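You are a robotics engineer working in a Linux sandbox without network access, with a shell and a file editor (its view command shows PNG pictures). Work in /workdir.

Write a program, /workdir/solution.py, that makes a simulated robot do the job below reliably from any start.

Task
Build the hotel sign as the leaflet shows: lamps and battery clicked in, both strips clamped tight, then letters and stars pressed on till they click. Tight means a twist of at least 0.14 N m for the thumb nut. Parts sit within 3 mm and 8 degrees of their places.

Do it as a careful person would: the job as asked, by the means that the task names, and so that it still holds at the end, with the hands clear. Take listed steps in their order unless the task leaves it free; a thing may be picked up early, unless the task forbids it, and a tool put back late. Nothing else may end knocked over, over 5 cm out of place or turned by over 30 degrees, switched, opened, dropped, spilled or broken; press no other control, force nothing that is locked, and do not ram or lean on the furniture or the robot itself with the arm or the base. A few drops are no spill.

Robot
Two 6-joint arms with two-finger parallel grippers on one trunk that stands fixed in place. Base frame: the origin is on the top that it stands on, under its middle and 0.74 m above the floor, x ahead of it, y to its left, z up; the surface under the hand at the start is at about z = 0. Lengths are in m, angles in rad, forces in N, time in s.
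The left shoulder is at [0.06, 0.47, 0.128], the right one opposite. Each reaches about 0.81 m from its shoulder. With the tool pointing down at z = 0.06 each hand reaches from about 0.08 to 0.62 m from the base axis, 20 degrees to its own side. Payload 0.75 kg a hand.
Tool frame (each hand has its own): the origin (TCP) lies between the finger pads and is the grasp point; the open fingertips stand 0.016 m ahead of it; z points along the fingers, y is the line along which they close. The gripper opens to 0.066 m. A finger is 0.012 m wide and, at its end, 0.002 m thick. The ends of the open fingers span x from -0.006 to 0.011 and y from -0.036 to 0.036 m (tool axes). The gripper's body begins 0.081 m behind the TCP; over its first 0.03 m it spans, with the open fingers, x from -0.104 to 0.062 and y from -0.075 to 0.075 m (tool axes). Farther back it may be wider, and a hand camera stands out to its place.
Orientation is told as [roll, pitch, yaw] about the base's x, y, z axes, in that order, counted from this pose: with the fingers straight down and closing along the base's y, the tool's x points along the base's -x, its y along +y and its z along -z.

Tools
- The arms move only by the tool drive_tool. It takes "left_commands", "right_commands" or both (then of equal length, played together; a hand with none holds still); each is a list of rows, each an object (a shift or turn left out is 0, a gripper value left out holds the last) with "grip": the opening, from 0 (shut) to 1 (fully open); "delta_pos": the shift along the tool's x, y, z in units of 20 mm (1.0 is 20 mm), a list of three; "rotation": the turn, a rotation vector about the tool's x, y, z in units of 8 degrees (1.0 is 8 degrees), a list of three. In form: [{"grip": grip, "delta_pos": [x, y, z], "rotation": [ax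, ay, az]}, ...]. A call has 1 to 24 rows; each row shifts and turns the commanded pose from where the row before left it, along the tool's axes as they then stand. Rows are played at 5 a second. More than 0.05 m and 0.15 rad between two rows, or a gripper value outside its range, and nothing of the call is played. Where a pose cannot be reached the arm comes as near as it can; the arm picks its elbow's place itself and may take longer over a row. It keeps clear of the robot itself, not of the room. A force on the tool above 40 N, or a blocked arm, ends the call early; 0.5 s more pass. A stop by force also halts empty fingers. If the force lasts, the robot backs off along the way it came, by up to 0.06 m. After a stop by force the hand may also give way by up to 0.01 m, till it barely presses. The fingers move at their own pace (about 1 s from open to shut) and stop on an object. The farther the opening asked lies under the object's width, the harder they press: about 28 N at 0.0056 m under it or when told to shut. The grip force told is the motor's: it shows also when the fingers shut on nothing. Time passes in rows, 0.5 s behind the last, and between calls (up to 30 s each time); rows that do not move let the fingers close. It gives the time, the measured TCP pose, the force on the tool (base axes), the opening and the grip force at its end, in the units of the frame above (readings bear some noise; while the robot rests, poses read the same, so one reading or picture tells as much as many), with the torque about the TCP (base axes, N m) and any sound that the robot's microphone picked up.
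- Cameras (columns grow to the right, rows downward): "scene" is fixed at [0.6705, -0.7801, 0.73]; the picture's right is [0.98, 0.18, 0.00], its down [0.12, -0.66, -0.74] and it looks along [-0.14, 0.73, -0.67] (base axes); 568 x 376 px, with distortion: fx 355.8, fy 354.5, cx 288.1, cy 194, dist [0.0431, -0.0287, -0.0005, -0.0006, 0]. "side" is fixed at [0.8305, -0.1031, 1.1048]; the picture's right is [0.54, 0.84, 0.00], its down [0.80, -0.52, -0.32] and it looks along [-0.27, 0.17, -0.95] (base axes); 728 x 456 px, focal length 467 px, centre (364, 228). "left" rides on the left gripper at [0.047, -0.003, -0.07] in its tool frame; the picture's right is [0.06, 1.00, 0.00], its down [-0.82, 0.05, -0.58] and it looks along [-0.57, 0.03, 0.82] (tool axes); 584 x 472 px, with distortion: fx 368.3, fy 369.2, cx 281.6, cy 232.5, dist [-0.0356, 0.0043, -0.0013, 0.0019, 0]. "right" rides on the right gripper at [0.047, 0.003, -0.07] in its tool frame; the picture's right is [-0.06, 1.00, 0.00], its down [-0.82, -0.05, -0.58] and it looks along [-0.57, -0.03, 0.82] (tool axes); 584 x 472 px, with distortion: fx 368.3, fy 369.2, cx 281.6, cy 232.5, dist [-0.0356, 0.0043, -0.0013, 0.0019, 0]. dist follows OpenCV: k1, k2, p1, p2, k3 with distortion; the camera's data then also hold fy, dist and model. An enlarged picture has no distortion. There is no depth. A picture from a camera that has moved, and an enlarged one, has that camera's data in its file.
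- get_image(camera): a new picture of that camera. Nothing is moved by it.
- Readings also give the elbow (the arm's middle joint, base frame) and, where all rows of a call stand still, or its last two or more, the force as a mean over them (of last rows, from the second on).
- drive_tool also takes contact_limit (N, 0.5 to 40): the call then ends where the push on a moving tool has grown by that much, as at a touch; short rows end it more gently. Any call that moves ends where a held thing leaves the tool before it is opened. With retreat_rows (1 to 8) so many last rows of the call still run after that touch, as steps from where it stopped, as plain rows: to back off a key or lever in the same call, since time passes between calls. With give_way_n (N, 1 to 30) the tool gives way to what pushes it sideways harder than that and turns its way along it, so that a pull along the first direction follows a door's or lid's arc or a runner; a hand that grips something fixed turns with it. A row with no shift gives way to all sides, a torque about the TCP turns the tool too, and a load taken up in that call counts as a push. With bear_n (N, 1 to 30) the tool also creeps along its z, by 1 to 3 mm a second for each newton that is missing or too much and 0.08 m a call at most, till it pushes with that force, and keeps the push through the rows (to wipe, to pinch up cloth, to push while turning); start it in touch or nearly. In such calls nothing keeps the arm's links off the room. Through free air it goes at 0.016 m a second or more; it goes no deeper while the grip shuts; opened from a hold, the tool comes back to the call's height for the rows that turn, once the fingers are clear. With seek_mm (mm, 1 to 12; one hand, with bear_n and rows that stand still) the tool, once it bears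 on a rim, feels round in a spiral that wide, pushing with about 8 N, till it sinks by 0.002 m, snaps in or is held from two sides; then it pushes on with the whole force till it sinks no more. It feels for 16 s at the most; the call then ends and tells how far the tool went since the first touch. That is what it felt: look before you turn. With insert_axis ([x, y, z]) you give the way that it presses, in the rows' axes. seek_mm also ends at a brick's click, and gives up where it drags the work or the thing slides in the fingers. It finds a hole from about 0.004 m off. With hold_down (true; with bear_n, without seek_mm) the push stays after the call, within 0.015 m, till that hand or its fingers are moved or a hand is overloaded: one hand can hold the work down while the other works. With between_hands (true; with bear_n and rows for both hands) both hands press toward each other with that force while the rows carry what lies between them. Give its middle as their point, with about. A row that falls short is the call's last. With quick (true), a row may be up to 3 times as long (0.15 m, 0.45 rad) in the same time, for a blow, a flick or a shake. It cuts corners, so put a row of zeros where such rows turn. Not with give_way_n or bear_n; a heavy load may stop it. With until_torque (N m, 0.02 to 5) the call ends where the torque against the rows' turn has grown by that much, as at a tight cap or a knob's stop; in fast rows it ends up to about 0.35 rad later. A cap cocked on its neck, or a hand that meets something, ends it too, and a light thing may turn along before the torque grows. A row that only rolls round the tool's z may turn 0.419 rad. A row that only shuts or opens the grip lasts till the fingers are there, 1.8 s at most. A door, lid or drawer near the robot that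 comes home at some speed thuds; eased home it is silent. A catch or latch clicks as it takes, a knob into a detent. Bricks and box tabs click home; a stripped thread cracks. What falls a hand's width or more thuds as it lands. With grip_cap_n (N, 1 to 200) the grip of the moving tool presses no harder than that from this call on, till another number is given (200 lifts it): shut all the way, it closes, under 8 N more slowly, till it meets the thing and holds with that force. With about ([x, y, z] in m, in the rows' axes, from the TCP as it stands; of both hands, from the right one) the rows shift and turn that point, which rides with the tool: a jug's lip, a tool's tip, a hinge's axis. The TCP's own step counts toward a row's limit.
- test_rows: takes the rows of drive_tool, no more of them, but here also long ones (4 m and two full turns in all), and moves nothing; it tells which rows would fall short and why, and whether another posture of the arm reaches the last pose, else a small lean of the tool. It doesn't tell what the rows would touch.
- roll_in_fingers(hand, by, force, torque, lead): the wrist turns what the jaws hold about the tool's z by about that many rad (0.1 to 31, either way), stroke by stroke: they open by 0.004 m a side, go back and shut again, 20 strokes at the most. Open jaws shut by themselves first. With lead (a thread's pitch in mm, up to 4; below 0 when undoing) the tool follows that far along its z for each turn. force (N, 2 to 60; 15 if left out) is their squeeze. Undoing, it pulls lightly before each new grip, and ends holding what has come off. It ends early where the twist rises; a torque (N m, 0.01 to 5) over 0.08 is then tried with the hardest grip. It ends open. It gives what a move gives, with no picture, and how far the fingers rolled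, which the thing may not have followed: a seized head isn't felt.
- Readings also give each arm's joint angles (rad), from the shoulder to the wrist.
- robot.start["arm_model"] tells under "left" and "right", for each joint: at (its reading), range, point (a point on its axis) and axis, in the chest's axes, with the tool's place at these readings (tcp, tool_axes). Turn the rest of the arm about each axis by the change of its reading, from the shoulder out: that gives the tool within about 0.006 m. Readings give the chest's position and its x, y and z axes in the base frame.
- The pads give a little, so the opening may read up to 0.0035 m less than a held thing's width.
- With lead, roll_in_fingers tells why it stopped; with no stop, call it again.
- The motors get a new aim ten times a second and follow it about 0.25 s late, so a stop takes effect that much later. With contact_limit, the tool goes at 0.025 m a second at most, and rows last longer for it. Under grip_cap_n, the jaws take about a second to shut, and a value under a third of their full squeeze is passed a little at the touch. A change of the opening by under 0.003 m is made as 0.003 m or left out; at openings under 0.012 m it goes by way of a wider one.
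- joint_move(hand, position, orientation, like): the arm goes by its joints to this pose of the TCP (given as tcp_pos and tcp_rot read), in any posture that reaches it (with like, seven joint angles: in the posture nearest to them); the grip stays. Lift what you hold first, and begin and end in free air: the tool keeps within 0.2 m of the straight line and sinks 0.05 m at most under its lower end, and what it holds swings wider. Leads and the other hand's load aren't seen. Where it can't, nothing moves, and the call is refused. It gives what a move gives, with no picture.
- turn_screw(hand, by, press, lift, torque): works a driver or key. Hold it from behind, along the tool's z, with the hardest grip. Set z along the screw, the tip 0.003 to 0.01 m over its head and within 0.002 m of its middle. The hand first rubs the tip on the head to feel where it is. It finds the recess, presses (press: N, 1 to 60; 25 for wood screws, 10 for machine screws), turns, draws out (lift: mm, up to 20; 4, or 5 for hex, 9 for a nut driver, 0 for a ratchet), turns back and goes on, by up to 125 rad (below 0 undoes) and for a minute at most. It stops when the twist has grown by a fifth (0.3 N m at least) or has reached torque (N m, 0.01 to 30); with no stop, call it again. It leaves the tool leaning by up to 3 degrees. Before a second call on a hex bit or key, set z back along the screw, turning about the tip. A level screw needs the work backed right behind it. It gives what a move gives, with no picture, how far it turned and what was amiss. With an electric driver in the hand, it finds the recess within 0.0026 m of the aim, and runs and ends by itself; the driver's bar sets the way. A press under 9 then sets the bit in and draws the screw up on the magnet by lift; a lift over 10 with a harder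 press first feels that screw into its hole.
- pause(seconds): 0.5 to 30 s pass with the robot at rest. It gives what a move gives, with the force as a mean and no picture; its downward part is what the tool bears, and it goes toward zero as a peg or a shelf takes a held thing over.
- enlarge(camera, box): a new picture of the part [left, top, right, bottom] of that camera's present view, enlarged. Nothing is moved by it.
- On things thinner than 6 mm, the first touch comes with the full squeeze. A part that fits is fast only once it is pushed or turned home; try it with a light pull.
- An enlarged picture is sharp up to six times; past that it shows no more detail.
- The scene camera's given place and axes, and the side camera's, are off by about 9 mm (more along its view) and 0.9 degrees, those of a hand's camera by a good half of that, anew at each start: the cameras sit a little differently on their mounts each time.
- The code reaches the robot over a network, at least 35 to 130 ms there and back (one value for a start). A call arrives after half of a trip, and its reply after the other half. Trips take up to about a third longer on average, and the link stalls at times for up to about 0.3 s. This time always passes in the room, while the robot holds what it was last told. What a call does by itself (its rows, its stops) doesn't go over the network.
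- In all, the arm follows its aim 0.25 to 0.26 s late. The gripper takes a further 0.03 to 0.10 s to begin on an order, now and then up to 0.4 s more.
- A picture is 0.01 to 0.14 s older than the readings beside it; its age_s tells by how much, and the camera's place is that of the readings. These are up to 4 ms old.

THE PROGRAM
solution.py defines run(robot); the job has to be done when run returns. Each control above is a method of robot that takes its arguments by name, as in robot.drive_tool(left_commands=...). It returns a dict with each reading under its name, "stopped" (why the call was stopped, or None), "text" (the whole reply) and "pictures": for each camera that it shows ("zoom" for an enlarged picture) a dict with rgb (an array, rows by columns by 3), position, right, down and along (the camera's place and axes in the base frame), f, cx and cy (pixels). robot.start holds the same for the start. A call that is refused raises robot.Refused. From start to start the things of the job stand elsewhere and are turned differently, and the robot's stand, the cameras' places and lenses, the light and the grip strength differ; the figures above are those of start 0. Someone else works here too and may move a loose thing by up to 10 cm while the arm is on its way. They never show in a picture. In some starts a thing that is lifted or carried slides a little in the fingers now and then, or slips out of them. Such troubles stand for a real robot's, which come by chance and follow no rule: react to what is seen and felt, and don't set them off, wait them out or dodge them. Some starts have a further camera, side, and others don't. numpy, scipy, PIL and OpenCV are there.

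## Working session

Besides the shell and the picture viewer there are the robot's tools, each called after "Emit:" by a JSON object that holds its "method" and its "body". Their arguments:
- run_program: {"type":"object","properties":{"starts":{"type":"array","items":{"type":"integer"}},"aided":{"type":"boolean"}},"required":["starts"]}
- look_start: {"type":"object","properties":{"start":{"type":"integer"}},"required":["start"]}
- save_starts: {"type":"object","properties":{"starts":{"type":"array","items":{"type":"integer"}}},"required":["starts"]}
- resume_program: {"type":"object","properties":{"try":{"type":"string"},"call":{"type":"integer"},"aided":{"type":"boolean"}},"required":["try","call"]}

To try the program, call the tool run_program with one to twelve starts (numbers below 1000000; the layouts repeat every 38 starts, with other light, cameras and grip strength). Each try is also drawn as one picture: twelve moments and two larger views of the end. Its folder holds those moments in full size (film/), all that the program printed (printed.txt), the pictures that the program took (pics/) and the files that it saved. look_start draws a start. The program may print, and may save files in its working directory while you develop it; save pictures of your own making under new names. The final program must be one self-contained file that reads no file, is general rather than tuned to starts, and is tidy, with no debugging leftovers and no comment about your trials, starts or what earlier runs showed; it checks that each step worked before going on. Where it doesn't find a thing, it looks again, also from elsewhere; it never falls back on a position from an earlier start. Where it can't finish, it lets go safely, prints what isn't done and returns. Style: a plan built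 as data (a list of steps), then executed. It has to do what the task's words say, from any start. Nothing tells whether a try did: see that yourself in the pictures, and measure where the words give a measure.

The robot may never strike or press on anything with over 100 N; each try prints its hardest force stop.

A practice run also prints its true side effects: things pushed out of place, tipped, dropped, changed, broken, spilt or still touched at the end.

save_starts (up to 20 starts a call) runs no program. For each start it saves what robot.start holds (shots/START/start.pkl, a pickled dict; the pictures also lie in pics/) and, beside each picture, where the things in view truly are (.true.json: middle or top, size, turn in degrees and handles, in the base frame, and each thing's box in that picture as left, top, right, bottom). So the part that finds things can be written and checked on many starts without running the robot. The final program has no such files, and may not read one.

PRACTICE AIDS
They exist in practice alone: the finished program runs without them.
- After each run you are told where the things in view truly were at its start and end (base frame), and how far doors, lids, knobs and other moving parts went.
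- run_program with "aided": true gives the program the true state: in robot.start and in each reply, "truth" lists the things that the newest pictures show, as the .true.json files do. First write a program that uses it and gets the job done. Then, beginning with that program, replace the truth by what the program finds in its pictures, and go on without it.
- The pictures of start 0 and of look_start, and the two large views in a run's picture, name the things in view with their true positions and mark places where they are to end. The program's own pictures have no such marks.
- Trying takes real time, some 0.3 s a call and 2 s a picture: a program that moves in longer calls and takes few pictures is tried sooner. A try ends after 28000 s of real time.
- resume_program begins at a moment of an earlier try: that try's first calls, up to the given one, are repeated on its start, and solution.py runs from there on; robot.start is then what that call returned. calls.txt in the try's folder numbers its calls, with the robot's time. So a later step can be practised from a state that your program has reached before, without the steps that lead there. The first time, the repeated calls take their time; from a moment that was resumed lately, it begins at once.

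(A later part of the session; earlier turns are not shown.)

```bash
cd /workdir && cat src/f_world.py src/g_scout.py
```

```text
# ---------------------------------------------------------------- what stands where

AREA = (0.10, 0.80, -0.72, 0.68)
COUNT = {"case": 1, "leaflet": 1, "board": 2, "star strip": 1, "letter strip": 1, "bar": 2,
         "battery": 1, "nut": 2, "lamp": 4, **dict.fromkeys("HOTEL", 1), "star": 3}
SYMMETRY = {"board": 2, "bar": 2, "battery": 2, "lamp": 2, "H": 2, "O": 2, "star": 5, "nut": 6}
LOOKALIKES = {"case": ((0, math.pi),), "star strip": ((0, math.pi), (0.06, 0), (-0.06, 0))}
FURNITURE = ("case", "leaflet", "board")
MARGINS = (1, 2, 4, 7, 11, 14)
LEVEL = spread((3, 3, 1.5), (0.7, 0.7, 4))
TILTED = spread((2, 2, 3), (12, 12, 4))
TOPPLED = 50 * DEG


def leaning(x, y, yaw):
    """The frame of the leaflet with the middle of its lower edge at x, y."""
    return flat(x, y, 3 * MM, yaw) @ frame(rz(TURN / 4) @ rx(60 * DEG))


def level(T, z=None):
    return flat(*T[:2, 3], T[2, 3] if z is None else z, yaw_of(T))


class Thing:
    def __init__(self, kind, pose):
        self.kind, self.pose, self.origin, self.shape, self.misses = kind, pose, pose, HANDLED[kind], 0

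    @property
    def middle(self):
        return apply(self.pose, UP * self.shape.top / 2)

    def hull(self, view):
        return cv2.convexHull(view.pixels(self.shape.point, self.pose).astype(np.float32))


class Relief:
    """The height of everything on the table, on a grid of 1 mm, widened by each of the margins."""

    STEP = 0.25 * MM

    def __init__(self, things):
        self.corner = np.array(AREA[::2])
        size = np.round((np.array(AREA[1::2]) - self.corner) / MM).astype(int)
        height = np.zeros(size[::-1], np.float32)
        for thing in things:
            T, shape = thing.pose, thing.shape
            if tilt_of(T) < 5 * DEG:
                M = np.c_[T[:2, :2] * shape.CELL, T[:2, :2] @ shape.corner + T[:2, 3] - self.corner] / MM
                layer = cv2.warpAffine(shape.height, M, tuple(size), flags=cv2.INTER_NEAREST, borderValue=-1)
                np.maximum(height, layer + np.float32(T[2, 3]), out=height)
            elif thing.kind != "leaflet":
                P = apply(T, shape.point)
                hull = cv2.convexHull(np.round((P[:, :2] - self.corner) / MM).astype(np.int32))
                np.maximum(height, cv2.fillConvexPoly(np.zeros_like(height), hull, P[:, 2].max()), out=height)
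        height = cv2.convertScaleAbs(height, alpha=1 / self.STEP)
        self.maps = np.array([height] + [cv2.dilate(height, disc(r)) for r in MARGINS])
        self.leaflets = [inv(t.pose) for t in things if t.kind == "leaflet"]

    def height(self, P, margin=-1):
        j, i = np.moveaxis(np.round((P[..., :2] - self.corner) / MM).astype(int), -1, 0)
        return self.STEP * self.maps[margin + 1, i.clip(0, self.maps.shape[1] - 1), j.clip(0, self.maps.shape[2] - 1)]

    def from_leaflet(self, P):
        gap = np.full(P.shape[:-1], np.inf)
        for T in self.leaflets:
            local = apply(T, P)
            gap = np.minimum(gap, np.linalg.norm(local - local.clip((-0.21, 0, -0.01), (0.21, 0.297, 0)), axis=-1))
        return gap

    def gaps(self, hand, T, opening):
        """How far the gripper stays above the table's things, with three margins, and how far
        gripper and arm stay from the leaflet."""
        points, finger, margin = GRIPPER
        P = apply(T, points) + finger * (T[:, :3, 1] * np.reshape(opening, (-1, 1)) / 2)[:, None]
        bottom = P[..., 2] - np.take(MARGINS, margin) * 0.4 * MM
        over = [(bottom - self.height(P, np.minimum(margin + k, 5))).min(-1) for k in range(3)]
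        middles, radii = hand.spheres(hand.ik(T))
        beside = np.minimum(self.from_leaflet(P).min(-1) - 5 * MM, (self.from_leaflet(middles) - radii).min(-1))
        return over, beside

    def cost(self, hand, T, opening, wary=6 * MM):
        """How awkward each of these poses of the tool is; infinite where it can't be taken."""
        shape = T.shape[:-2]
        T, opening = T.reshape(-1, 4, 4), np.broadcast_to(opening, shape).ravel()
        cost = hand.strain(T)
        reached = np.flatnonzero(np.isfinite(cost))
        for part in (reached[i:i + 300] for i in range(0, len(reached), 300)):
            over, beside = self.gaps(hand, T[part], opening[part])
            extra = 0.5 * (over[1] < -MM) + 0.3 * (over[2] < -MM) + 40 * np.maximum(wary + 0.015 - beside, 0)
            cost[part] += np.where((over[0] < -MM) | (beside < wary), np.inf, extra)
        return cost.reshape(shape)


class World:
    def __init__(self):
        self.things, self.built, self.reliefs = [], [], {}

    def of(self, kind):
        return [t for t in self.things if t.kind == kind]

    def build(self, built):
        """Note which parts are on the case, each with its seat."""
        self.built, shape = built, case_shape()
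        for kind, seat in built:
            shape.add(SHAPES[kind], seat)
            for x, y, radius in PINS.get(kind, ()):
                shape.solid(ring(x, y + seat[1, 3] / MM, radius), RIM + STRIP + 7)
        self.of("case")[0].shape = shape.done()

    def mark_tray(self):
        """The board that the strips lie on has rails."""
        for board in self.of("board"):
            for strip in self.of("star strip"):
                x, y, _ = apply(inv(board.pose), strip.pose[:3, 3])
                if abs(x) < 0.15 and abs(y) < 0.125 and board.shape is not TRAY:
                    board.shape, board.pose = TRAY, board.pose @ flat(0, 0, 0, math.pi * (y > 0))

    def relief(self, *without):
        things = [t for t in self.things if t not in without]
        key = tuple((t.shape, t.pose.round(3).tobytes()) for t in things)
        relief = self.reliefs.pop(key, None) or Relief(things)
        self.reliefs = dict(list(self.reliefs.items())[-3:] + [(key, relief)])
        return relief

    def ground(self):
        return self.relief(*(t for t in self.things if t.kind not in FURNITURE))

    def floor(self, kind, T):
        """The height at which a thing of this kind comes to lie at T."""
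        if kind in FURNITURE:
            return 0.0
        P = apply(T, SHAPES[kind].point)
        return float(np.percentile(self.ground().height(P if kind in RAILED else (P + 3 * T[:3, 3]) / 4), 97))

    def settle(self, view, kind, T, cov):
        """Fit a loose thing that is near T as one that lies level, or else tilted or on its side."""
        shape = SHAPES[kind]
        if kind == "leaflet":
            return view.track(shape, T, cov + spread(2, 1))
        pivot, eye = flat(0, 0, -shape.top), view.camera[:3, 3]
        ray = apply(T, UP * shape.top / 2) + UP * shape.top / 2 - eye
        rest = level(T)
        for _ in range(2):
            z = self.floor(kind, rest)
            rest = flat(*(eye + ray * (z + shape.top - eye[2]) / ray[2])[:2], z, yaw_of(T))
        fit = view.track(shape, rest, cov + carry(LEVEL, pivot), 2)
        tilted = tilt_of(T) > 5 * DEG
        if kind in FURNITURE + RAILED[:2] or not 0.25 * (not tilted) <= fit.support < 0.9:
            return fit
        others = []
        if tilt_of(T) > TOPPLED:
            others.append(view.track(shape, T, carry(cov + LEVEL, inv(level(T)) @ T), 3))
        else:
            if tilted or fit.support < 0.7 or self.uneven(kind, fit.pose):
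                others += [view.track(shape, S, cov + carry(TILTED, pivot), 3) for S in [fit.pose] + [T] * tilted]
            for k in (-1, 1) * (kind in ("lamp", "battery")):
                roll = frame(rx(k * TURN / 4), (0, k * shape.top / 2, shape.high[1]))
                others.append(view.track(shape, level(fit.pose, z) @ roll, carry(cov + LEVEL + spread(2, 0), roll), 3))
        others = [f for f in others if f.evidence > 1.15 * fit.evidence and tilt_of(f.pose) > 5 * DEG and f.pose[2, 3] > -5 * MM]
        return max(others, key=lambda f: f.support + 0.04 * f.pose[:3, 2] @ T[:3, 2], default=fit)

    def uneven(self, kind, T):
        """Whether there is an edge or another thing here that a thing could be propped on."""
        size = norm(SHAPES[kind].high)
        others = (t for t in self.things if t.kind not in FURNITURE)
        beside = any(0.012 < norm(t.pose[:2, 3] - T[:2, 3]) < size + min(norm(t.shape.high), 0.03) for t in others)
        return beside or np.ptp(self.ground().height(apply(T, SHAPES[kind].point * 1.4))) > 2 * MM

    def guesses(self, view, kind, shape=None):
        """Places in a picture where a thing of this kind may be, each with a score."""
        shape, fold = shape or SHAPES[kind], SYMMETRY.get(kind, 1)
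        if kind == "leaflet":
            plans = (Plan(view, leaning(x, 0, a * DEG), (-0.6, 0.6, -0.15, 0.4), 4 * MM)
                     for x, a in zip(*every((0.26, 0.29, 0.32, 0.35, 0.38), (-14, 0, 14))))
            found = [g for plan in plans for g in plan.search(shape, 0, np.arange(-9, 10, 3) * DEG, 1, 100)]
            return [(s, leaning(*(T[:3, 3] - T[:3, 1] * (T[2, 3] - 3 * MM) / T[2, 1])[:2], yaw_of(T) - TURN / 4))
                    for s, T in sorted(found, key=lambda g: -g[0])[:3]]
        radius = norm(shape.high - shape.low) / 2
        cell = 1.5 * MM if radius < 0.1 else 4 * MM
        z, height = {"case": (14 * MM, 14 * MM), "board": (6 * MM, 6 * MM)}.get(kind, (19 * MM, shape.top))
        if (z, cell) not in view.plans:
            view.plans[z, cell] = Plan(view, flat(0, 0, z), AREA, cell)
        count = math.ceil(TURN / fold * radius / (2.5 * cell))
        return view.plans[z, cell].search(shape, height, np.arange(count) * TURN / fold / count, 8,
                                          50 if radius < 0.1 else 110)

    def find(self, views, wanted, doubt=spread(0, 0), anywhere=False):
        """Look in these pictures for so many more things of each kind, and note them."""
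        guesses, kinds = [], [kind for kind in wanted if wanted[kind] > 0]
        for view in views:
            view.seeming = self.lookalikes(view, kinds) if anywhere else []
            guesses += [(score, kind, view, T) for kind in kinds for score, T in self.guesses(view, kind)
                        if score > 0.3 and not self.taken(view, kind, T, anywhere)]
            view.plans.clear()
        fits, tried = [], dict.fromkeys(wanted, 0)
        for score, kind, view, T in sorted(guesses, key=lambda g: -g[0]):
            if tried[kind] < 4 + 3 * wanted[kind]:
                tried[kind] += 1
                fit = self.settle(view, kind, T, doubt)
                for x, yaw in LOOKALIKES.get(kind, ()):
                    other = self.settle(view, kind, fit.pose @ flat(x, 0, 0, yaw), doubt)
                    fit = other if other.support > fit.support and other.evidence > 0.7 * fit.evidence else fit
                whole = fit.share > 0.3 if kind in FURNITURE else fit.share > 0.6 and not self.sunk(kind, fit.pose)
                if fit.support > 0.6 and whole:
                    fits.append((fit.support * min(fit.share, 1) ** 0.35 * fit.evidence ** 0.15, kind, view, fit))
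        wanted, found = dict(wanted), []
        for _, kind, view, fit in sorted(fits, key=lambda f: -f[0]):
            if wanted[kind] > 0 and not self.taken(view, kind, fit.pose, anywhere):
                wanted[kind] -= 1
                found.append(Thing(kind, fit.pose))
                self.things.append(found[-1])
                found[-1].fit = fit
        return found

    def check(self, view):
        """Correct the loose things that a picture shows, and forget those that it should show but doesn't."""
        for thing in [t for t in self.things if t.kind not in ("case", "leaflet")]:
            if view.usable(view.pixels(thing.shape.point, thing.pose)).mean() > (0.4 if thing.kind == "board" else 0.8):
                fit = self.settle(view, thing.kind, thing.pose, spread(2, 2))
                if fit.support > 0.55:
                    thing.pose = fit.pose
                else:
                    self.things.remove(thing)

    def sunk(self, kind, T):
        """Whether a thing at T would be inside the table or the case."""
        P = apply(T, SHAPES[kind].point)
        return T[2, 3] < -8 * MM or np.median(self.ground().height(P) - P[:, 2]) > 4 * MM

    def lookalikes(self, view, kinds):
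        """What seem to be loose things of these kinds on the case: those that are built in, and bare prints."""
        case = self.of("case")[0]
        things = [Thing(kind, case.pose @ seat) for kind, seat in self.built if kind in kinds]
        prints = [(kind, seat @ flat(x * MM, 0, STRIP * MM)) for base, seat in self.built
                  for kind, x in BORNE.get(base, ()) if kind in kinds]
        seen = prints and view.track(case.shape, case.pose, spread((3, 3, 1), (0.5, 0.5, 1)))
        for kind, place in prints:
            fit = view.fit(PRINTS[kind], seen.pose @ place, spread((0.8, 0.8, 0.3), (0.2, 0.2, 0.5)), (3, 2))
            if seen.support < 0.5 or fit.share < 0.7 or fit.support > 0.72:
                things.append(Thing(kind, case.pose @ above(place, -SHAPES[kind].top)))
        return things

    def taken(self, view, kind, T, anywhere):
        """Whether something known already shows where this thing would be."""
        uv = tuple(view.pixels(UP * SHAPES[kind].top, T))
        if kind in ("case", "leaflet"):
            return False
        if kind == "board":
            return any(norm(t.pose[:3, 3] - T[:3, 3]) < 0.25 for t in self.things if t.kind in ("board", "case"))
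        others = [t for t in self.things if t.kind != "board" and not (anywhere and t.kind == "case")]
        others += [t for t in view.seeming if t.kind == kind]
        return any(cv2.pointPolygonTest(t.hull(view), uv, True) > -4 for t in others)


# ---------------------------------------------------------------- getting about and looking round

class Trouble(Exception):
    """Something did not go as it should; the step may be tried again."""


class OutOfReach(Trouble):
    """The case has to stand elsewhere for this step."""


LOOKOUTS = ((0.52, 0.30, 0.42), (0.60, 0.18, 0.30), (0.60, 0.40, 0.30), (0.40, 0.38, 0.30), (0.40, 0.14, 0.30))


class Scout:
    """Moves the hands through free air and keeps the picture of the world up to date."""

    def __init__(self, robot):
        self.robot, self.world = robot, World()
        self.hands = self.left, self.right = Hand(robot, "left"), Hand(robot, "right")
        self.calibration = Calibration(self.hands)
        self.expected = dict(COUNT)

    @property
    def case(self):
        return self.world.of("case")[0]

    def missing(self, *kinds):
        return {kind: self.expected[kind] - len(self.world.of(kind)) for kind in kinds or self.expected}

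    # moving

    def headroom(self, hand, path):
        """The least room that a hand and its load have along a path of joint angles."""
        relief = self.world.relief(hand.load)
        q = np.vstack([np.linspace(a, b, 4 + int(14 * np.abs(b - a).max())) for a, b in zip(path, path[1:])])
        T = hand.fk(q + hand.error)
        over, beside = relief.gaps(hand, T, hand.width)
        room = np.minimum(over[2] - 0.012, beside - 0.006)
        if hand.load:
            P = apply(T @ hand.hold, hand.load.shape.point[::7])
            room = np.minimum(room, np.minimum(P[..., 2] - relief.height(P, 5), relief.from_leaflet(P)).min(-1) - 0.012)
        return room.min() - min(room[0], room[-1], 0)

    def travel(self, hand, T):
        """Take a hand to T by its joints, raising the arm on the way as far as is needed."""
        for other in self.hands:
            if other is not hand:
                self.park(other)
        self.swing(hand, T)

    def swing(self, hand, T):
        self.rise(hand)
        start, goal, paths = hand.q, hand.joints_for(T), []
        for lift in (0, 0.08, 0.16, 0.3, 0.5):
            up = np.array([0, -lift, 0, 0, 0, 0])
            paths += [[start, goal]] if not lift else [[start, goal + up, goal], [start, start + up, goal],
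                                                        [start, start + up, goal + up, goal]]
        for q in max(paths, key=lambda path: min(self.headroom(hand, path), -1e-4))[1:]:
            q, hand.parked = np.clip(q, LOW, HIGH), False
            if hand.jump(q + hand.lag.mean(0))["stopped"] and norm(hand.q - q) > 0.1:
                raise Trouble("the arm was stopped on its way")

    def rise(self, hand, height=CLEAR):
        start, way = hand.pose, height - hand.tip[2]
        if way > 0.008:
            hand.glide(above(start, min(way, 0.03)), above(start, way))

    def park(self, hand):
        if not hand.parked:
            self.swing(hand, tool_at((0.37, 0.45 * hand.side, 0.22), hand.side * -0.3))
            hand.parked = True

    # looking

    def viewpoint(self, hand, point, distance, slant=0.0, heading=None):
        """A pose from which the hand's camera has this point in its view."""
        yaw, lean, far = every(np.arange(24) * 15 * DEG, np.arange(-15, 41, 5) * DEG, (1, 1.2, 1.5))
        T = tool_at((0, 0, 0), yaw, lean)
        camera = T @ hand.mount
        ray = camera[:, :3, :3] @ unit(np.array([0, -0.1, 1]))
        T = shifted(T, np.asarray(point) - (distance * far)[:, None] * ray - camera[:, :3, 3])
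        cost = 3 * np.abs(np.arccos(-ray[:, 2]) - slant) + 4 * (far - 1) + 0.2 * np.abs(hand.ik(T) - hand.q).max(1)
        cost += 0.4 * self.world.relief().cost(hand, T, OPEN, 0.025)
        cost += np.where(apply(T, TIP[None])[:, 0, 2] < CLEAR, np.inf, 0)
        if heading is not None:
            cost += 2 * np.abs(wrap(yaw - heading))
        return T[cost.argmin()] if np.isfinite(cost.min()) else None

    def peek(self, hand, point, distance, slant=0.0, heading=None):
        """Go and take a picture of a point; a list with that picture, or an empty one."""
        T = self.viewpoint(hand, point, distance, slant, heading)
        if T is None:
            return []
        self.travel(hand, T)
        hand.spread()
        return [hand.look()]

    def see_case(self, hand, view, doubt=spread((3, 3, 0.5), (0.3, 0.3, 1)), moved=1.5, anew=True):
        """Find the case in a picture, anew if it isn't where it was, and learn from it. It may have
        been moved by about so many mm."""
        case = self.case
        unsure = self.calibration.unsure(hand, case.pose)
        fit = view.track(case.shape, case.pose, doubt + unsure)
        if anew and fit.support < 0.62:
            starts = [case.pose] + [T for _, T in self.world.guesses(view, case.kind, case.shape)[:3]]
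            starts += [T @ flat(0, 0, 0, math.pi) for T in starts[1:]]
            wide = spread((8, 8, 1), (0.3, 0.3, 3)) + unsure
            other = max((view.track(case.shape, level(T, 0), wide) for T in starts), key=lambda f: f.support * f.share ** 0.3)
            fit = other if other.support > max(fit.support + 0.08, 0.6) else fit
        if fit.support < (0.5 if anew else 0.38):
            return None
        seen = self.calibration.learn(hand, view, fit, moved)
        case.pose = level(seen, 0)
        return seen

    def calibrate(self, hand):
        heading = math.atan2(*(self.case.pose[:3, 3] - hand.shoulder)[1::-1])
        seen = 0
        for distance, slant, turn in ((0.25, 30, 0.9), (0.22, 45, 0), (0.25, 30, -0.9), (0.3, 15, 1.6), (0.3, 15, -1.6)):
            if seen < 3:
                for view in self.peek(hand, self.case.pose[:3, 3], distance, slant * DEG, heading + turn * hand.side):
                    seen += self.see_case(hand, view, moved=0) is not None
        if seen < 2:
            raise Trouble(f"the {hand.name} hand's camera can't make out the case")

    def find_case(self):
        for hand in (self.right, self.left):
            for y in (-0.04, -0.16, 0.08):
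                for view in self.peek(hand, (0.52, y, 0), 0.36, 20 * DEG):
                    if self.world.find([view], {"case": 1}, spread((5, 5, 8), (4, 4, 0))):
                        return self.see_case(hand, view, spread(8, 3))
        raise Trouble("the case is nowhere to be seen")

    def find_leaflet(self, hand):
        """The arms pass close over the leaflet's corners, so its place has to be known well."""
        world = self.world
        rough = world.of("leaflet")
        middle = np.mean([apply(t.pose, (0, 0.06, 0)) for t in rough], 0)
        for shift in (0, 0.12, -0.12):
            views = self.peek(hand, middle + (0, shift, 0), 0.36, 15 * DEG)
            if world.find(views, {"leaflet": 1}, spread((10, 4, 4), 1.5)):
                world.things = [t for t in world.things if t not in rough]
                return

    def find_all(self, views, anywhere=False):
        world = self.world
        world.find(views, self.missing("board"), spread((3, 3, 1), 1))
        world.find(views, self.missing(*RAILED[:2]), spread((3, 3, 8), 0), anywhere)
        world.mark_tray()
        world.find(views, {kind: n for kind, n in self.missing().items() if kind not in FURNITURE}, anywhere=anywhere)

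    def nearer(self, point):
        return min(self.hands, key=lambda hand: norm(point - hand.shoulder))

    def hunt(self, kind, near, tries):
        """Look for a missing thing from ever more places, beginning with those near a point."""
        places = [np.r_[near[:2], 0]] + list(stack(*every((0.3, 0.42, 0.54, 0.66), np.arange(-0.54, 0.55, 0.12)), 0))
        for k, place in enumerate(sorted(places, key=lambda p: norm(p - places[0]))[:tries]):
            if self.missing(kind)[kind] > 0:
                self.find_all(self.peek(self.nearer(place), place, 0.25, 27 * DEG * (k % 2)), anywhere=tries > 12)

    def home(self, kind):
        """The middle of the board on which a kind is handed out."""
        tray = kind in RAILED + ("battery", "nut")
        boards = [t.pose[:3, 3] for t in self.world.of("board") if (t.shape is TRAY) == tray]
        return boards[0] if boards else self.case.pose[:3, 3]

    def survey(self):
        world = self.world
        if not world.find([View(self.robot.start["pictures"]["scene"])], {"leaflet": 1}, spread((12, 8, 8), 2)):
            world.things += [Thing("leaflet", leaning(x, y, 0)) for x in (0.29, 0.35) for y in (-0.17, 0.17)]
        self.find_case()
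        views = []
        for hand in (self.right, self.left):
            self.calibrate(hand)
            if hand is self.right:
                self.find_leaflet(hand)
            views += [view for x, y, distance in LOOKOUTS for view in self.peek(hand, (x, y * hand.side, 0), distance)]
        self.find_all(views)
        for kind in self.expected:
            if kind not in FURNITURE:
                self.hunt(kind, self.home(kind), 10)
```

```bash
cd /workdir && cat src/h_plan.py src/j_run.py
```

```text
# ---------------------------------------------------------------- choosing grips and ways

def either_height(*grips):
    return [(x, y, z, way, width, dislike + extra) for x, y, way, width, dislike in grips
            for z, extra in ((5, 0), (7, 0.3))]


# Where the fingertips go (mm), the direction in which they close (degrees), the width, the dislike.
STRIP_GRIPS = [(0, 0, 0.3, 90, 50, 0)]
CASE_GRIPS = [(x, 0, 12, 90, 26, 0) for x in (-105, -55, 0, 55, 105)] \
    + [(x, y, 13, 0, 21, 0.3) for x in (-131.5, 131.5) for y in (-ROW, ROW)]
GRIPS = {
    "lamp": either_height((0, 0, 90, 18, 0), (0, 0, 0, 42, 0.2)),
    "battery": either_height((0, 0, 90, 28, 0), (0, 0, 0, 56, 0.3)),
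    "letter strip": STRIP_GRIPS,
    "star strip": STRIP_GRIPS,
    "bar": [(0, 0, -0.5, 0, 20, 0), (0, 0, 1.5, 0, 20, 0.2)],
    "nut": [(0, 0, 4, way, 22, 0) for way in range(0, 180, 30)],
    "H": either_height((0, 0, 0, 34, 0), (-12, 0, 90, 40, 2), (12, 0, 90, 40, 2)),
    "O": either_height((0, 0, 0, 34, 0), (0, 0, 90, 40, 0.1)),
    "T": either_height((0, 0, 90, 40, 0), (0, 0, 0, 10, 0.2)),
    "E": either_height((-10, 0, 90, 40, 0), (-2.5, 0, 0, 29, 0.6)),
    "L": either_height((-11, 0, 90, 40, 0), (-12, 2, 0, 10, 0.2)),
    "star": [(3 * math.cos(way * DEG), 3 * math.sin(way * DEG), 4.5, way, 32, 0) for way in range(90, 450, 72)],
}
LAID = RAILED + ("nut",)
LEANS = np.array([0, 8, 15, 22, 28, 33, 37, 40, 43, 46, 55, 62, 70])
WOBBLES = np.array([(4, 3), (4, -3), (-4, 3), (-4, -3)]) * DEG
RELAY, DRAG = 1.5, 2.0
STRIDE, FOOTING = 0.015, 0.13
OUTLINE = Shape(14).mark(box(-142, 142, -61, 61), 15, ANY).solid(box(0, 1, 0, 1), 0).done().point
SPIN, NUT_GRIP = np.arange(-2.8, 2.81, 0.2), 7.5 * MM


def holds_of(grips, most=46):
    """Frames of the tool on a thing, with the width and the dislike of each."""
    x, y, z, way, width, dislike = np.array(grips, float).T
    leans = LEANS[LEANS <= most] * DEG
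    k, flip, lean = every(np.arange(len(x)), (-90, 90), np.r_[-leans[1:], leans])
    T = tool_at(stack(x[k], y[k], z[k] + 4 * np.abs(np.sin(lean))) * MM, (way[k] + flip) * DEG, lean)
    return shifted(T, T[:, :3, 2] * (3.5 * MM, 3.5 * MM, 0)), width[k] * MM, dislike[k]


def firmness(kind, holds, slack=0.0):
    """How little these holds are liked for setting a thing in; infinite where they aren't a proper grip."""
    x, y, z, way, _, dislike = np.array(GRIPS[kind], float).T
    pad = apply(holds, [TIP - UP * 3.5 * MM])[:, 0] / MM
    closing = np.c_[np.cos(way * DEG), np.sin(way * DEG), 0 * way]
    if kind == "nut":
        square, aside = np.abs(holds[:, 2:3, 1]) < 0.1, np.linalg.norm(pad[:, :2], axis=1, keepdims=True) + 0 * x
    else:
        square = np.abs(holds[:, :3, 1] @ closing.T) > math.cos((7 + slack) * DEG)
        aside = np.abs((pad[:, :1] - x) * closing[:, 1] - (pad[:, 1:2] - y) * closing[:, 0])
    along, higher = aside < 5.5 + slack + 8 * (kind in RAILED), np.abs(pad[:, 2:] - 3.2 - z)
    return np.where(square & along & (higher < 3.2 + slack / 2 + 2.3 * (kind in LAID)), dislike, np.inf).min(1)


def sticking_out(holds):
    """How far the fingertips stand out below a thing with each of these holds."""
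    return np.maximum(-apply(holds, np.array(FINGER[:2]) * MM)[..., 2].min(-1), 0)


def turns_of(kind):
    fold = SYMMETRY.get(kind, 1)
    return flat(0, 0, 0, np.arange(fold) * TURN / fold)


def onto(base, step):
    """Poses in the plane, as x, y and yaw, that lie at these steps from a base."""
    c, s = np.cos(base[..., 2]), np.sin(base[..., 2])
    return base + stack(c * step[..., 0] - s * step[..., 1], s * step[..., 0] + c * step[..., 1], step[..., 2])


def drags_of(grips):
    """Where the case goes, step by step, when it is dragged by each grip in each direction. The grip
    can't twist it against its friction, so it is given the turn that it takes by itself."""
    x, y = np.array(grips)[:, None, :2].transpose(2, 0, 1) * MM
    dx, dy = STRIDE * np.cos(np.arange(16) * TURN / 16), STRIDE * np.sin(np.arange(16) * TURN / 16)
    turn = (x * dy - y * dx) / (FOOTING ** 2 + x ** 2 + y ** 2)
    poses = [np.zeros(turn.shape + (3,))]
    for _ in range(15):
        poses.append(onto(poses[-1], onto(stack(x + dx, y + dy, turn), stack(-x, -y, 0.0))))
    return np.stack(poses[1:], 2)


def apart(A, B):
    """How far the ends of the case lie from each other in these two poses."""
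    ends = np.array([(-END, 0, 0), (END, 0, 0)]) * MM
    return np.linalg.norm(apply(A, ends) - apply(B, ends), axis=-1).max(-1)


def longest_run(good):
    edges = np.flatnonzero(np.diff(np.r_[0, good, 0])).reshape(-1, 2)
    return slice(*max(edges, key=np.ptp, default=(0, 0)))


def reach(hand, T, opening, relief):
    """How awkward it is to come down to these poses of the tool."""
    lean = np.arccos(np.clip(-T[..., 2, 2], -1, 1)) / (30 * DEG)
    cost = relief.cost(hand, T, opening) + lean ** 2 * np.where(T[..., 2, 0] < 0, 0.7, 0.35)
    cost += 2 * np.abs(T[..., 2, 1])
    reached = np.isfinite(cost)
    cost[reached] += 0.3 * relief.cost(hand, above(T[reached], CLEAR), OPEN)
    return cost


class Ease:
    """A table of how awkward it is for a hand to grip at each place, for each direction in which the
    fingers close, and to turn a nut there. Only the leaflet counts as being in the way."""

    CORNER, CELL, FINE, WORST = np.array([0.225, -0.5]), 0.025, 4, 9.0

    def __init__(self, hand, leaflets):
        x, y, way, lean = np.meshgrid(np.arange(22), np.arange(41), np.arange(24) * 15 * DEG,
                                      np.array([0, -15, 15, -28, 28, -37, 35]) * DEG, indexing="ij", sparse=True)
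        relief, R = Relief(leaflets), tool_at((0, 0, 0), way + TURN / 4, lean)
        tips = stack(x, y, 0) * self.CELL + np.r_[self.CORNER, 0.025]
        cost = np.array([reach(hand, shifted(R[0], row), 45 * MM, relief) for row in tips])
        upright = cost[..., 0]
        share = np.isfinite(upright).mean(-1)
        spin = np.where(share > 0.33, 2 * upright.min(-1) + 2 * (1 - share), np.inf)
        cost = cost.min(-1).reshape(22, 41, 2, 12).min(2)
        table = np.minimum(np.dstack([cost, cost.min(-1), spin]), self.WORST).astype(np.float32)
        self.table = ndimage.zoom(table, [((n - 1) * self.FINE + 1) / n for n in (22, 41)] + [1], order=1)

    def at(self, xy, column):
        i, j = np.moveaxis(np.rint((xy[..., :2] - self.CORNER) * (self.FINE / self.CELL)).astype(int), -1, 0)
        inside = (i >= 0) & (i < self.table.shape[0]) & (j >= 0) & (j < self.table.shape[1])
        return np.where(inside, self.table[i * inside, j * inside, column], self.WORST)

    def grip(self, xy, way=None):
        return self.at(xy, 12 if way is None else np.rint(way / (15 * DEG)).astype(int) % 12)

    def spin(self, xy):
        return self.at(xy, 13)


class Planner(Scout):
    """Weighs grips, places to put a thing down on its way, and places for the case."""

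    def __init__(self, robot):
        super().__init__(robot)
        self.ease, self.failed = {}, []

    def look_round(self):
        self.survey()
        self.ease = {hand: Ease(hand, self.world.of("leaflet")) for hand in self.hands}

    def picks(self, hand, thing):
        """Poses of the tool for taking a thing, with their openings, widths and costs."""
        toppled = tilt_of(thing.pose) > TOPPLED
        holds, width, dislike = holds_of(GRIPS[thing.kind], 70 if toppled else 46)
        ways = [(thing.pose, 15 * MM, 0), (thing.pose, 7 * MM, 0.5)]
        if not toppled and thing.kind not in RAILED:
            upright = flat(*thing.middle[:2], thing.pose[2, 3], yaw_of(thing.pose))
            nearer = unit((hand.shoulder - thing.middle) * (1, 1, 0)) * MM
            ways += [(shifted(upright, short * nearer) @ flat(0, 0, 0, twist * DEG), 22 * MM, 0.6 + abs(twist) / 15 + short / 4)
                     for twist in (-30, -15, 0, 15, 30) for short in (0, 7)]
        T = np.concatenate([pose @ holds for pose, _, _ in ways])
        opening = np.concatenate([np.minimum(width + extra, OPEN) for _, extra, _ in ways])
        cost = np.concatenate([0.3 * dislike + extra for _, _, extra in ways])
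        P = apply(thing.pose, thing.shape.point)
        sunk = np.clip(np.percentile(self.world.ground().height(P) - P[:, 2], 95), 0, 3 * MM)
        cost += reach(hand, shifted(T, UP * sunk), opening, self.world.relief(thing))
        for failed in self.failed:
            near = np.linalg.norm(T[:, :3, 3] - failed[:3, 3], axis=1) < 0.03
            cost += 0.7 * near * (np.einsum("nij,ij", T[:, :3, :3], failed[:3, :3]) > 1 + 2 * math.cos(18 * DEG))
        good = np.isfinite(cost)
        return T[good], opening[good], np.tile(width, len(ways))[good], cost[good]

    def seating(self, hand, kind, holds, width, seat, relief):
        """Costs of setting a thing in with these holds, for each way round that it fits. Holds that are
        only planned come out a little otherwise, and a low camera is bad for pressing."""
        cost = np.tile(firmness(kind, holds), (len(turns_of(kind)), 1))
        firm = np.isfinite(cost[0])
        lift = UP * (sticking_out(holds[firm])[:, None] + 2 * MM) * (kind in LAID)
        T = shifted(seat @ turns_of(kind)[:, None] @ holds[firm], lift)
        opening = np.broadcast_to(width[firm] + 4 * MM, T.shape[:2])
        extra = 2 * reach(hand, T, opening, relief) + 12 * np.minimum(T[..., 2, 0], 0) ** 2 * (kind not in LAID)
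        good = np.isfinite(extra)
        for yaw, lean in WOBBLES if len(holds) > 1 else ():
            near = frame(rz(yaw) @ T[good, :3, :3] @ ry(lean), T[good, :3, 3] - UP * MM)
            extra[good] += 0.8 * np.isinf(relief.cost(hand, near, opening[good]))
        cost[:, firm] += extra
        return cost

    def spots(self, radius, *without):
        """Level places within the working area that have this much room round them."""
        relief = self.world.relief(*without)
        height = relief.maps[0] * np.float32(relief.STEP)
        even = cv2.morphologyEx(height, cv2.MORPH_GRADIENT, np.ones((3, 3))) < 1.5 * MM
        room = cv2.distanceTransform((even & (height < 9 * MM)).astype(np.uint8), cv2.DIST_L2, 3) * MM
        P = stack(*every(np.arange(0.30, 0.62, 0.0125), np.arange(-0.42, 0.43, 0.0125)), 0)
        j, i = np.round((P[:, :2] - relief.corner) / MM).astype(int).T
        P[:, 2] = height[i, j]
        good = (room[i, j] > radius + 6 * MM) & (relief.from_leaflet(P) > radius + 0.02)
        return P[good], 20 * np.maximum(radius + 0.03 - room[i, j][good], 0)

    def footing(self, thing, poses, relief):
        """Those of these poses at which a thing would stand firmly, each raised to what bears it there."""
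        shape = thing.shape
        P = stack(*every(*(np.arange(a + MM, b, 2.25 * MM) for a, b in zip(shape.low, shape.high))), 0.0)
        P = P[shape.height_at(P) > 0]
        P = P[::1 + len(P) // 400]
        z = relief.height(apply(poses, P), 2).max(1)
        borne = relief.height(apply(poses, P)) > z[:, None] - MM
        span = np.where(borne[..., None], (P - P.mean(0))[:, :2] @ ring(0, 0, 1, 8).T, 0).max(1)
        return shifted(poses, z[:, None] * UP)[span.min(1) > 6 * MM]

    def rests(self, giver, thing, seat):
        """Poses in which a hand may put a thing down, on the table or on the case, and what it costs
        to go on from each to the seat."""
        kind, relief, chosen = thing.kind, self.world.relief(thing), []
        places, tight = self.spots(min(norm(thing.shape.high), 0.032), thing)
        for taker in self.hands:
            for k in np.argsort(self.ease[giver].grip(places) + self.ease[taker].grip(places) + tight):
                if len(chosen) < (7 if taker is self.left else 12) and all(norm(places[k, :2] - c) > 0.03 for c in chosen):
                    chosen.append(places[k, :2])
        k, yaw = every(np.arange(len(chosen)), np.arange(18) * 20 * DEG)
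        low = self.footing(thing, flat(*np.reshape(chosen, (-1, 2))[k].T, 0, yaw), relief)
        x, y, yaw = every(np.arange(-108, 109, 9) * MM, np.array([-ROW, 0, ROW]) * MM, np.arange(12) * 30 * DEG)
        high = self.footing(thing, self.case.pose @ flat(x, y, 0, yaw), relief)
        high = high[np.abs(high[:, 2, 3] / MM - RIM - STRIP / 2) < STRIP]
        high = high[np.argsort(sum(ease.grip(high[:, :3, 3]) for ease in self.ease.values()))[:90]]
        poses = np.concatenate([low[low[:, 2, 3] < 9 * MM], high])
        holds, width, _ = holds_of(GRIPS[kind], 40)
        lean = holds[:, 2, 0].round(2)
        cost = np.full(len(poses), np.inf if seat is not None else 0.0)
        for hand in self.hands if seat is not None else ():
            last = self.seating(hand, kind, holds, width, seat, relief).min(0)
            best = [i for like in np.unique(lean) for i in np.argsort(np.where(lean == like, last, np.inf))[:2]
                    if lean[i] == like and np.isfinite(last[i])]
            take = reach(hand, poses[:, None] @ holds[best], np.minimum(width[best] + 15 * MM, OPEN), relief)
            cost = np.minimum(cost, (take + last[best]).min(1, initial=np.inf))
        poses, cost = poses[np.isfinite(cost)], cost[np.isfinite(cost)]
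        cost += RELAY + (1 if seat is not None else 3) * (poses[:, 2, 3] > 9 * MM)
        if tilt_of(thing.pose) > TOPPLED:
            rocked = frame(rx(np.array([-25, 25]) * DEG), UP * thing.shape.high[1] * math.sin(25 * DEG))
            poses, cost = (poses[:, None] @ rocked).reshape(-1, 4, 4), np.repeat(cost, 2)
        return poses, cost

    def onward(self, hand, thing, holds, width, before, seat, reluctance=0.0):
        """The best way on with one of these holds: its cost, the hold's index, the pose to bring the
        thing to, and the turn in its seat, which is None if that pose is only a rest."""
        relief, best = self.world.relief(thing), (np.inf, None, None, None)
        if seat is not None and len(holds):
            cost = before + self.seating(hand, thing.kind, holds, width, seat, relief)
            turn, k = np.unravel_index(cost.argmin(), cost.shape)
            if np.isfinite(cost.min()):
                best = cost.min(), k, seat @ turns_of(thing.kind)[turn], turns_of(thing.kind)[turn]
        if len(holds) and best[0] > before.min() + RELAY + 0.5 + reluctance:
            poses, after = self.rests(hand, thing, seat)
            some = np.argsort(before)[:60]
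            poses = shifted(poses[:, None], sticking_out(holds[some])[:, None] * UP)
            cost = reach(hand, poses @ holds[some], np.minimum(width[some] + 10 * MM, OPEN), relief)
            cost += before[some] + after[:, None] + reluctance
            if cost.min(initial=np.inf) < best[0]:
                rest, k = np.unravel_index(cost.argmin(), cost.shape)
                best = cost.min(), some[k], poses[rest, k], None
        return best

    def route(self, thing, seat):
        """The best start for bringing a thing to its seat: hand, pose of the tool and opening."""
        best = np.inf, (None, None, None)
        for hand in sorted(self.hands, key=lambda h: norm(h.shoulder - thing.middle)):
            T, opening, width, cost = self.picks(hand, thing)
            cost += 0.1 * np.abs(hand.ik(T) - hand.q).max(1, initial=0)
            if cost.min(initial=np.inf) < best[0]:
                total, k, _, _ = self.onward(hand, thing, inv(thing.pose) @ T, width, cost, seat)
                if total < best[0]:
                    best = total, (hand, T[k], opening[k])
        return best[1]

    def spindle(self, hand, seat, relief):
        """Joint angles that turn the upright tool about a nut, as far as it is free to, and their cost."""
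        q = np.tile(hand.ik(frame(DOWN, seat[:3, 3] + UP * (TIP[2] + NUT_GRIP))), (len(SPIN), 1))
        q[:, 5] = SPIN
        cost = relief.cost(hand, hand.fk(q), 34 * MM)
        run = longest_run(np.isfinite(cost))
        if run.stop - run.start < 8 or norm(hand.fk(q[0])[:2, 3] - seat[:2, 3]) > MM:
            return q[:0], np.inf
        return q[run], 2 * cost[run].mean() + 2 * (1 - len(cost[run]) / len(SPIN))

    # the case

    def case_grips(self):
        strips = [(x, seat[1, 3] / MM, RIM + 0.5, 90, 50, 0) for kind, seat in self.world.built
                  if kind in RAILED[:2] for x in (-95, -45, 0, 45, 95)]
        return strips or CASE_GRIPS

    def crowding(self, relief, xy, yaw):
        """How close the case comes to other things at these places: 0 with room round it, 40 and more touching."""
        P = apply(flat(xy[..., 0], xy[..., 1], 0, yaw), OUTLINE)
        gap = relief.from_leaflet(P).min(-1)
        hits = [(relief.height(P, margin) > MM).any(-1) | (gap < 0.012 + MARGINS[margin] * MM) for margin in (1, 3, 5)]
        outside = (P[..., 0].min(-1) < 0.26) | (xy[..., 0] > 0.62) | (np.abs(P[..., 1]).max(-1) > 0.4)
        return 40 * hits[0] + 6 * (hits[1] | outside) + 0.5 * hits[2]

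    def labour(self, jobs, xy, yaw):
        """How hard it is to set these parts in with the case at each of these places."""
        places, tight = self.spots(0.027, self.case)
        shared = np.min([sum(self.ease[hand].grip(places, way * DEG) for hand in self.hands)
                         for way in range(0, 180, 15)], 0) + tight
        cases, relay = flat(xy[..., 0], xy[..., 1], 0, yaw), RELAY + 1 + sum(ease.grip(xy) for ease in self.ease.values())
        for k in np.argsort(shared)[:200:3]:
            covered = (np.abs(((places[k] - cases[..., None, :3, 3]) @ cases[..., :3, :2])[..., 0, :]) < (0.2, 0.12)).all(-1)
            relay = np.where(covered, relay, np.minimum(relay, RELAY + shared[k]))
        total = 0
        for kind, seat in jobs:
            point, passing = (cases @ seat[:, 3])[..., :2], relay + 5 * (kind in RAILED[:2]) + (kind == "bar")
            far = {hand: np.mean([ease.grip(t.middle) > 4 for t in self.world.of(kind)] or 0) for hand, ease in self.ease.items()}
            ways = {way: dislike for _, _, _, way, _, dislike in sorted(GRIPS[kind], key=lambda g: -g[5])}
            total += np.min([2 * self.ease[hand].grip(point, yaw + way * DEG) + dislike + passing * far[hand]
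                             for hand in self.hands for way, dislike in ways.items()], 0)
            if kind == "nut":
                total += 2 * np.min([self.ease[hand].spin(point) for hand in self.hands], 0)
        return total

    def case_moves(self, jobs, later, shunned):
        """Drags of the case that lead, in a few of them, to where these jobs are easier, best first.
        The jobs of later on count too, as the case is easier to shift than to turn."""
        relief, here, grips = self.world.relief(self.case), self.case.pose, self.case_grips()
        size, cell = np.array([45, 45, 48]), np.array([0.0125, 0.0125, TURN / 48])
        start = np.r_[here[:2, 3], yaw_of(here)]
        grid = start + (stack(*np.indices(size)) - size // 2) * cell
        toll = np.array([self.crowding(relief, row[..., :2], row[..., 2]) for row in grid])
        free, goal = toll < (1 if (toll < 1).sum() > 300 else 7), np.full(size, np.inf)
        free[tuple(size // 2)] = True
        near = ndimage.maximum_filter(free, 3, mode="wrap")
        for some in [jobs] + later:
            labour = np.full(size, 200.0)
            labour[near] = self.labour(some, grid[near][:, :2], grid[near][:, 2])
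            labour = np.where(free, ndimage.uniform_filter(labour, 3, mode="wrap"), 200)
            goal = np.where(free, labour, np.inf) if some is jobs else goal + np.minimum(
                labour, np.minimum(labour.min((0, 1)) + 2 * DRAG, labour.min() + 6 * DRAG))
        for pose in shunned:
            goal += 30 * (apart(flat(grid[..., 0], grid[..., 1], 0, grid[..., 2]), pose) < 0.035)
        slips, points, ways = drags_of(grips), np.array(grips)[:, None, None, :2] * MM, np.array(grips)[:, 3, None, None] * DEG
        states, spent, first, best = start[None], np.zeros(1), None, {}
        for _ in range(4):
            ends = onto(states[:, None, None, None], slips)
            index = np.rint((ends - start) / cell).astype(int) + size // 2
            index = np.ravel_multi_index(np.moveaxis(index, -1, 0), size, mode=("clip", "clip", "wrap"))
            tips = onto(ends, np.concatenate([points, ways[..., None]], -1))
            awkward = np.min([np.maximum.accumulate(self.ease[hand].grip(tips, tips[..., 2]), -1) for hand in self.hands], 0)
            cost = DRAG + awkward * np.where(awkward > 4, 5, 0.7) + np.cumsum(0.03 + 0.05 * toll.ravel()[index], -1)
            cost = (spent[:, None, None, None] + cost).reshape(len(states), -1)
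            first = np.arange(cost.size)[None] if first is None else np.broadcast_to(first[:, None], cost.shape)
            cost, first, index, ends = cost.ravel(), first.ravel(), index.ravel(), ends.reshape(-1, 3)
            total = cost + goal.ravel()[index]
            for k in np.argsort(total)[:3000]:
                best[first[k]] = min(total[k], best.get(first[k], np.inf))
            order = np.flatnonzero(np.isfinite(total))
            if not len(order):
                break
            order = order[np.argsort(cost[order])]
            coarse = np.ravel_multi_index(np.array(np.unravel_index(index[order], size)) // 2, size)
            order = order[np.unique(coarse, return_index=True)[1]]
            order = order[np.argsort(cost[order] + 0.15 * goal.ravel()[index[order]])[:250]]
            states, spent, first = ends[order], cost[order], first[order]
        for action in sorted(best, key=best.get)[:80]:
            grip, way, last = np.unravel_index(action, slips.shape[:3])
            yield best[action] - goal[tuple(size // 2)], grips[grip], onto(start, slips[grip, way, :last + 1])

    def case_drag(self, jobs, later, shunned, gain):
        """The best drag that a hand can really make: hand, hold, width and the poses of the case; or None."""
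        relief = self.world.relief(self.case)
        for loss, grip, path in self.case_moves(jobs, later, shunned):
            if -loss < gain:
                break
            crowding = self.crowding(relief, path[:, :2], path[:, 2])
            if crowding[2:].max(initial=0) < 40 and crowding[-1] <= max(crowding[0], 6.5):
                holds, width, _ = holds_of([grip], 40)
                poses, opening, options = flat(path[:, 0], path[:, 1], 0, path[:, 2]), min(width[0] + 12 * MM, OPEN), []
                for hand in self.hands:
                    cost = reach(hand, self.case.pose @ holds, opening, self.world.relief())
                    for k in np.flatnonzero(np.isfinite(cost)):
                        T = poses @ holds[k]
                        if np.abs(np.diff(hand.ik(T), axis=0)).max(initial=0) < 1:
                            options.append((cost[k] + reach(hand, T, opening, relief).max(), hand, holds[k]))
                cost, hand, hold = min(options, key=lambda option: option[0], default=(np.inf, None, None))
                if np.isfinite(cost):
                    return hand, hold, width[0], poses
        return None


# ---------------------------------------------------------------- the plan

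Step = namedtuple("Step", "title skill arguments")


def make_plan():
    def places(kind, z, *xys):
        return [(kind, flat(x * MM, y * MM, z * MM)) for x, y in xys]

    lamps, battery = places("lamp", FLOOR, *LAMP_PLACES), places("battery", FLOOR, BATTERY_PLACE)
    strips = places("letter strip", RIM, (0, -ROW)) + places("star strip", RIM, (0, ROW))
    bars = places("bar", RIM + STRIP, (-END, 0), (END, 0))
    nuts = places("nut", RIM + STRIP + BAR, (-END, 0), (END, 0))
    letters = [job for letter, x in LETTER_X.items() for job in places(letter, RIM + STRIP, (x, -ROW))]
    stars = places("star", RIM + STRIP, *((x, ROW) for x in STAR_X))
    return [
        Step("look round", Builder.look_round, ()),
        Step("set the case within reach", Builder.bring, (lamps, battery + strips + bars + nuts, letters + stars)),
        *(Step("click in a lamp", Builder.click, job) for job in lamps),
        Step("set the case within reach", Builder.bring, (battery + strips + bars + nuts, letters + stars)),
        *(Step("click in the battery", Builder.click, job) for job in battery),
        *(Step(f"lay on the {job[0]}", Builder.lay, job) for job in strips),
        *(Step("lay on a clamp bar", Builder.lay, job) for job in bars),
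        *(step for job in nuts for step in (Step("put on a thumb nut", Builder.lay, job),
                                            Step("tighten that nut", Builder.tighten, job))),
        Step("set the case within reach", Builder.bring, (letters + stars,)),
        *(Step(f"press on the {job[0]}", Builder.click, job) for job in letters + stars),
        Step("take the hands away", Builder.clear, ()),
    ]


def perform(builder, step, tries=10):
    """Do a step, with a fresh look and a new try after each trouble; tells whether it got done."""
    trouble, shunned = None, []
    for _ in range(tries):
        try:
            if trouble:
                builder.recover()
            if isinstance(trouble, OutOfReach):
                shunned.append(builder.case.pose)
                builder.bring([step.arguments] * 3, shunned=shunned)
            step.skill(builder, *step.arguments)
            return True
        except (Trouble, builder.robot.Refused) as error:
            trouble = error
            print(f"{step.title}: {error}")
    return False


def run(robot):
    builder, plan = Builder(robot), make_plan()
    for k, step in enumerate(plan):
        if not perform(builder, step):
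            print("Not done:", "; ".join(s.title for s in plan[k:-1]))
            perform(builder, Step("let go", Builder.recover, ()), 2)
            perform(builder, plan[-1], 2)
            return
    print("The sign is built.")
```

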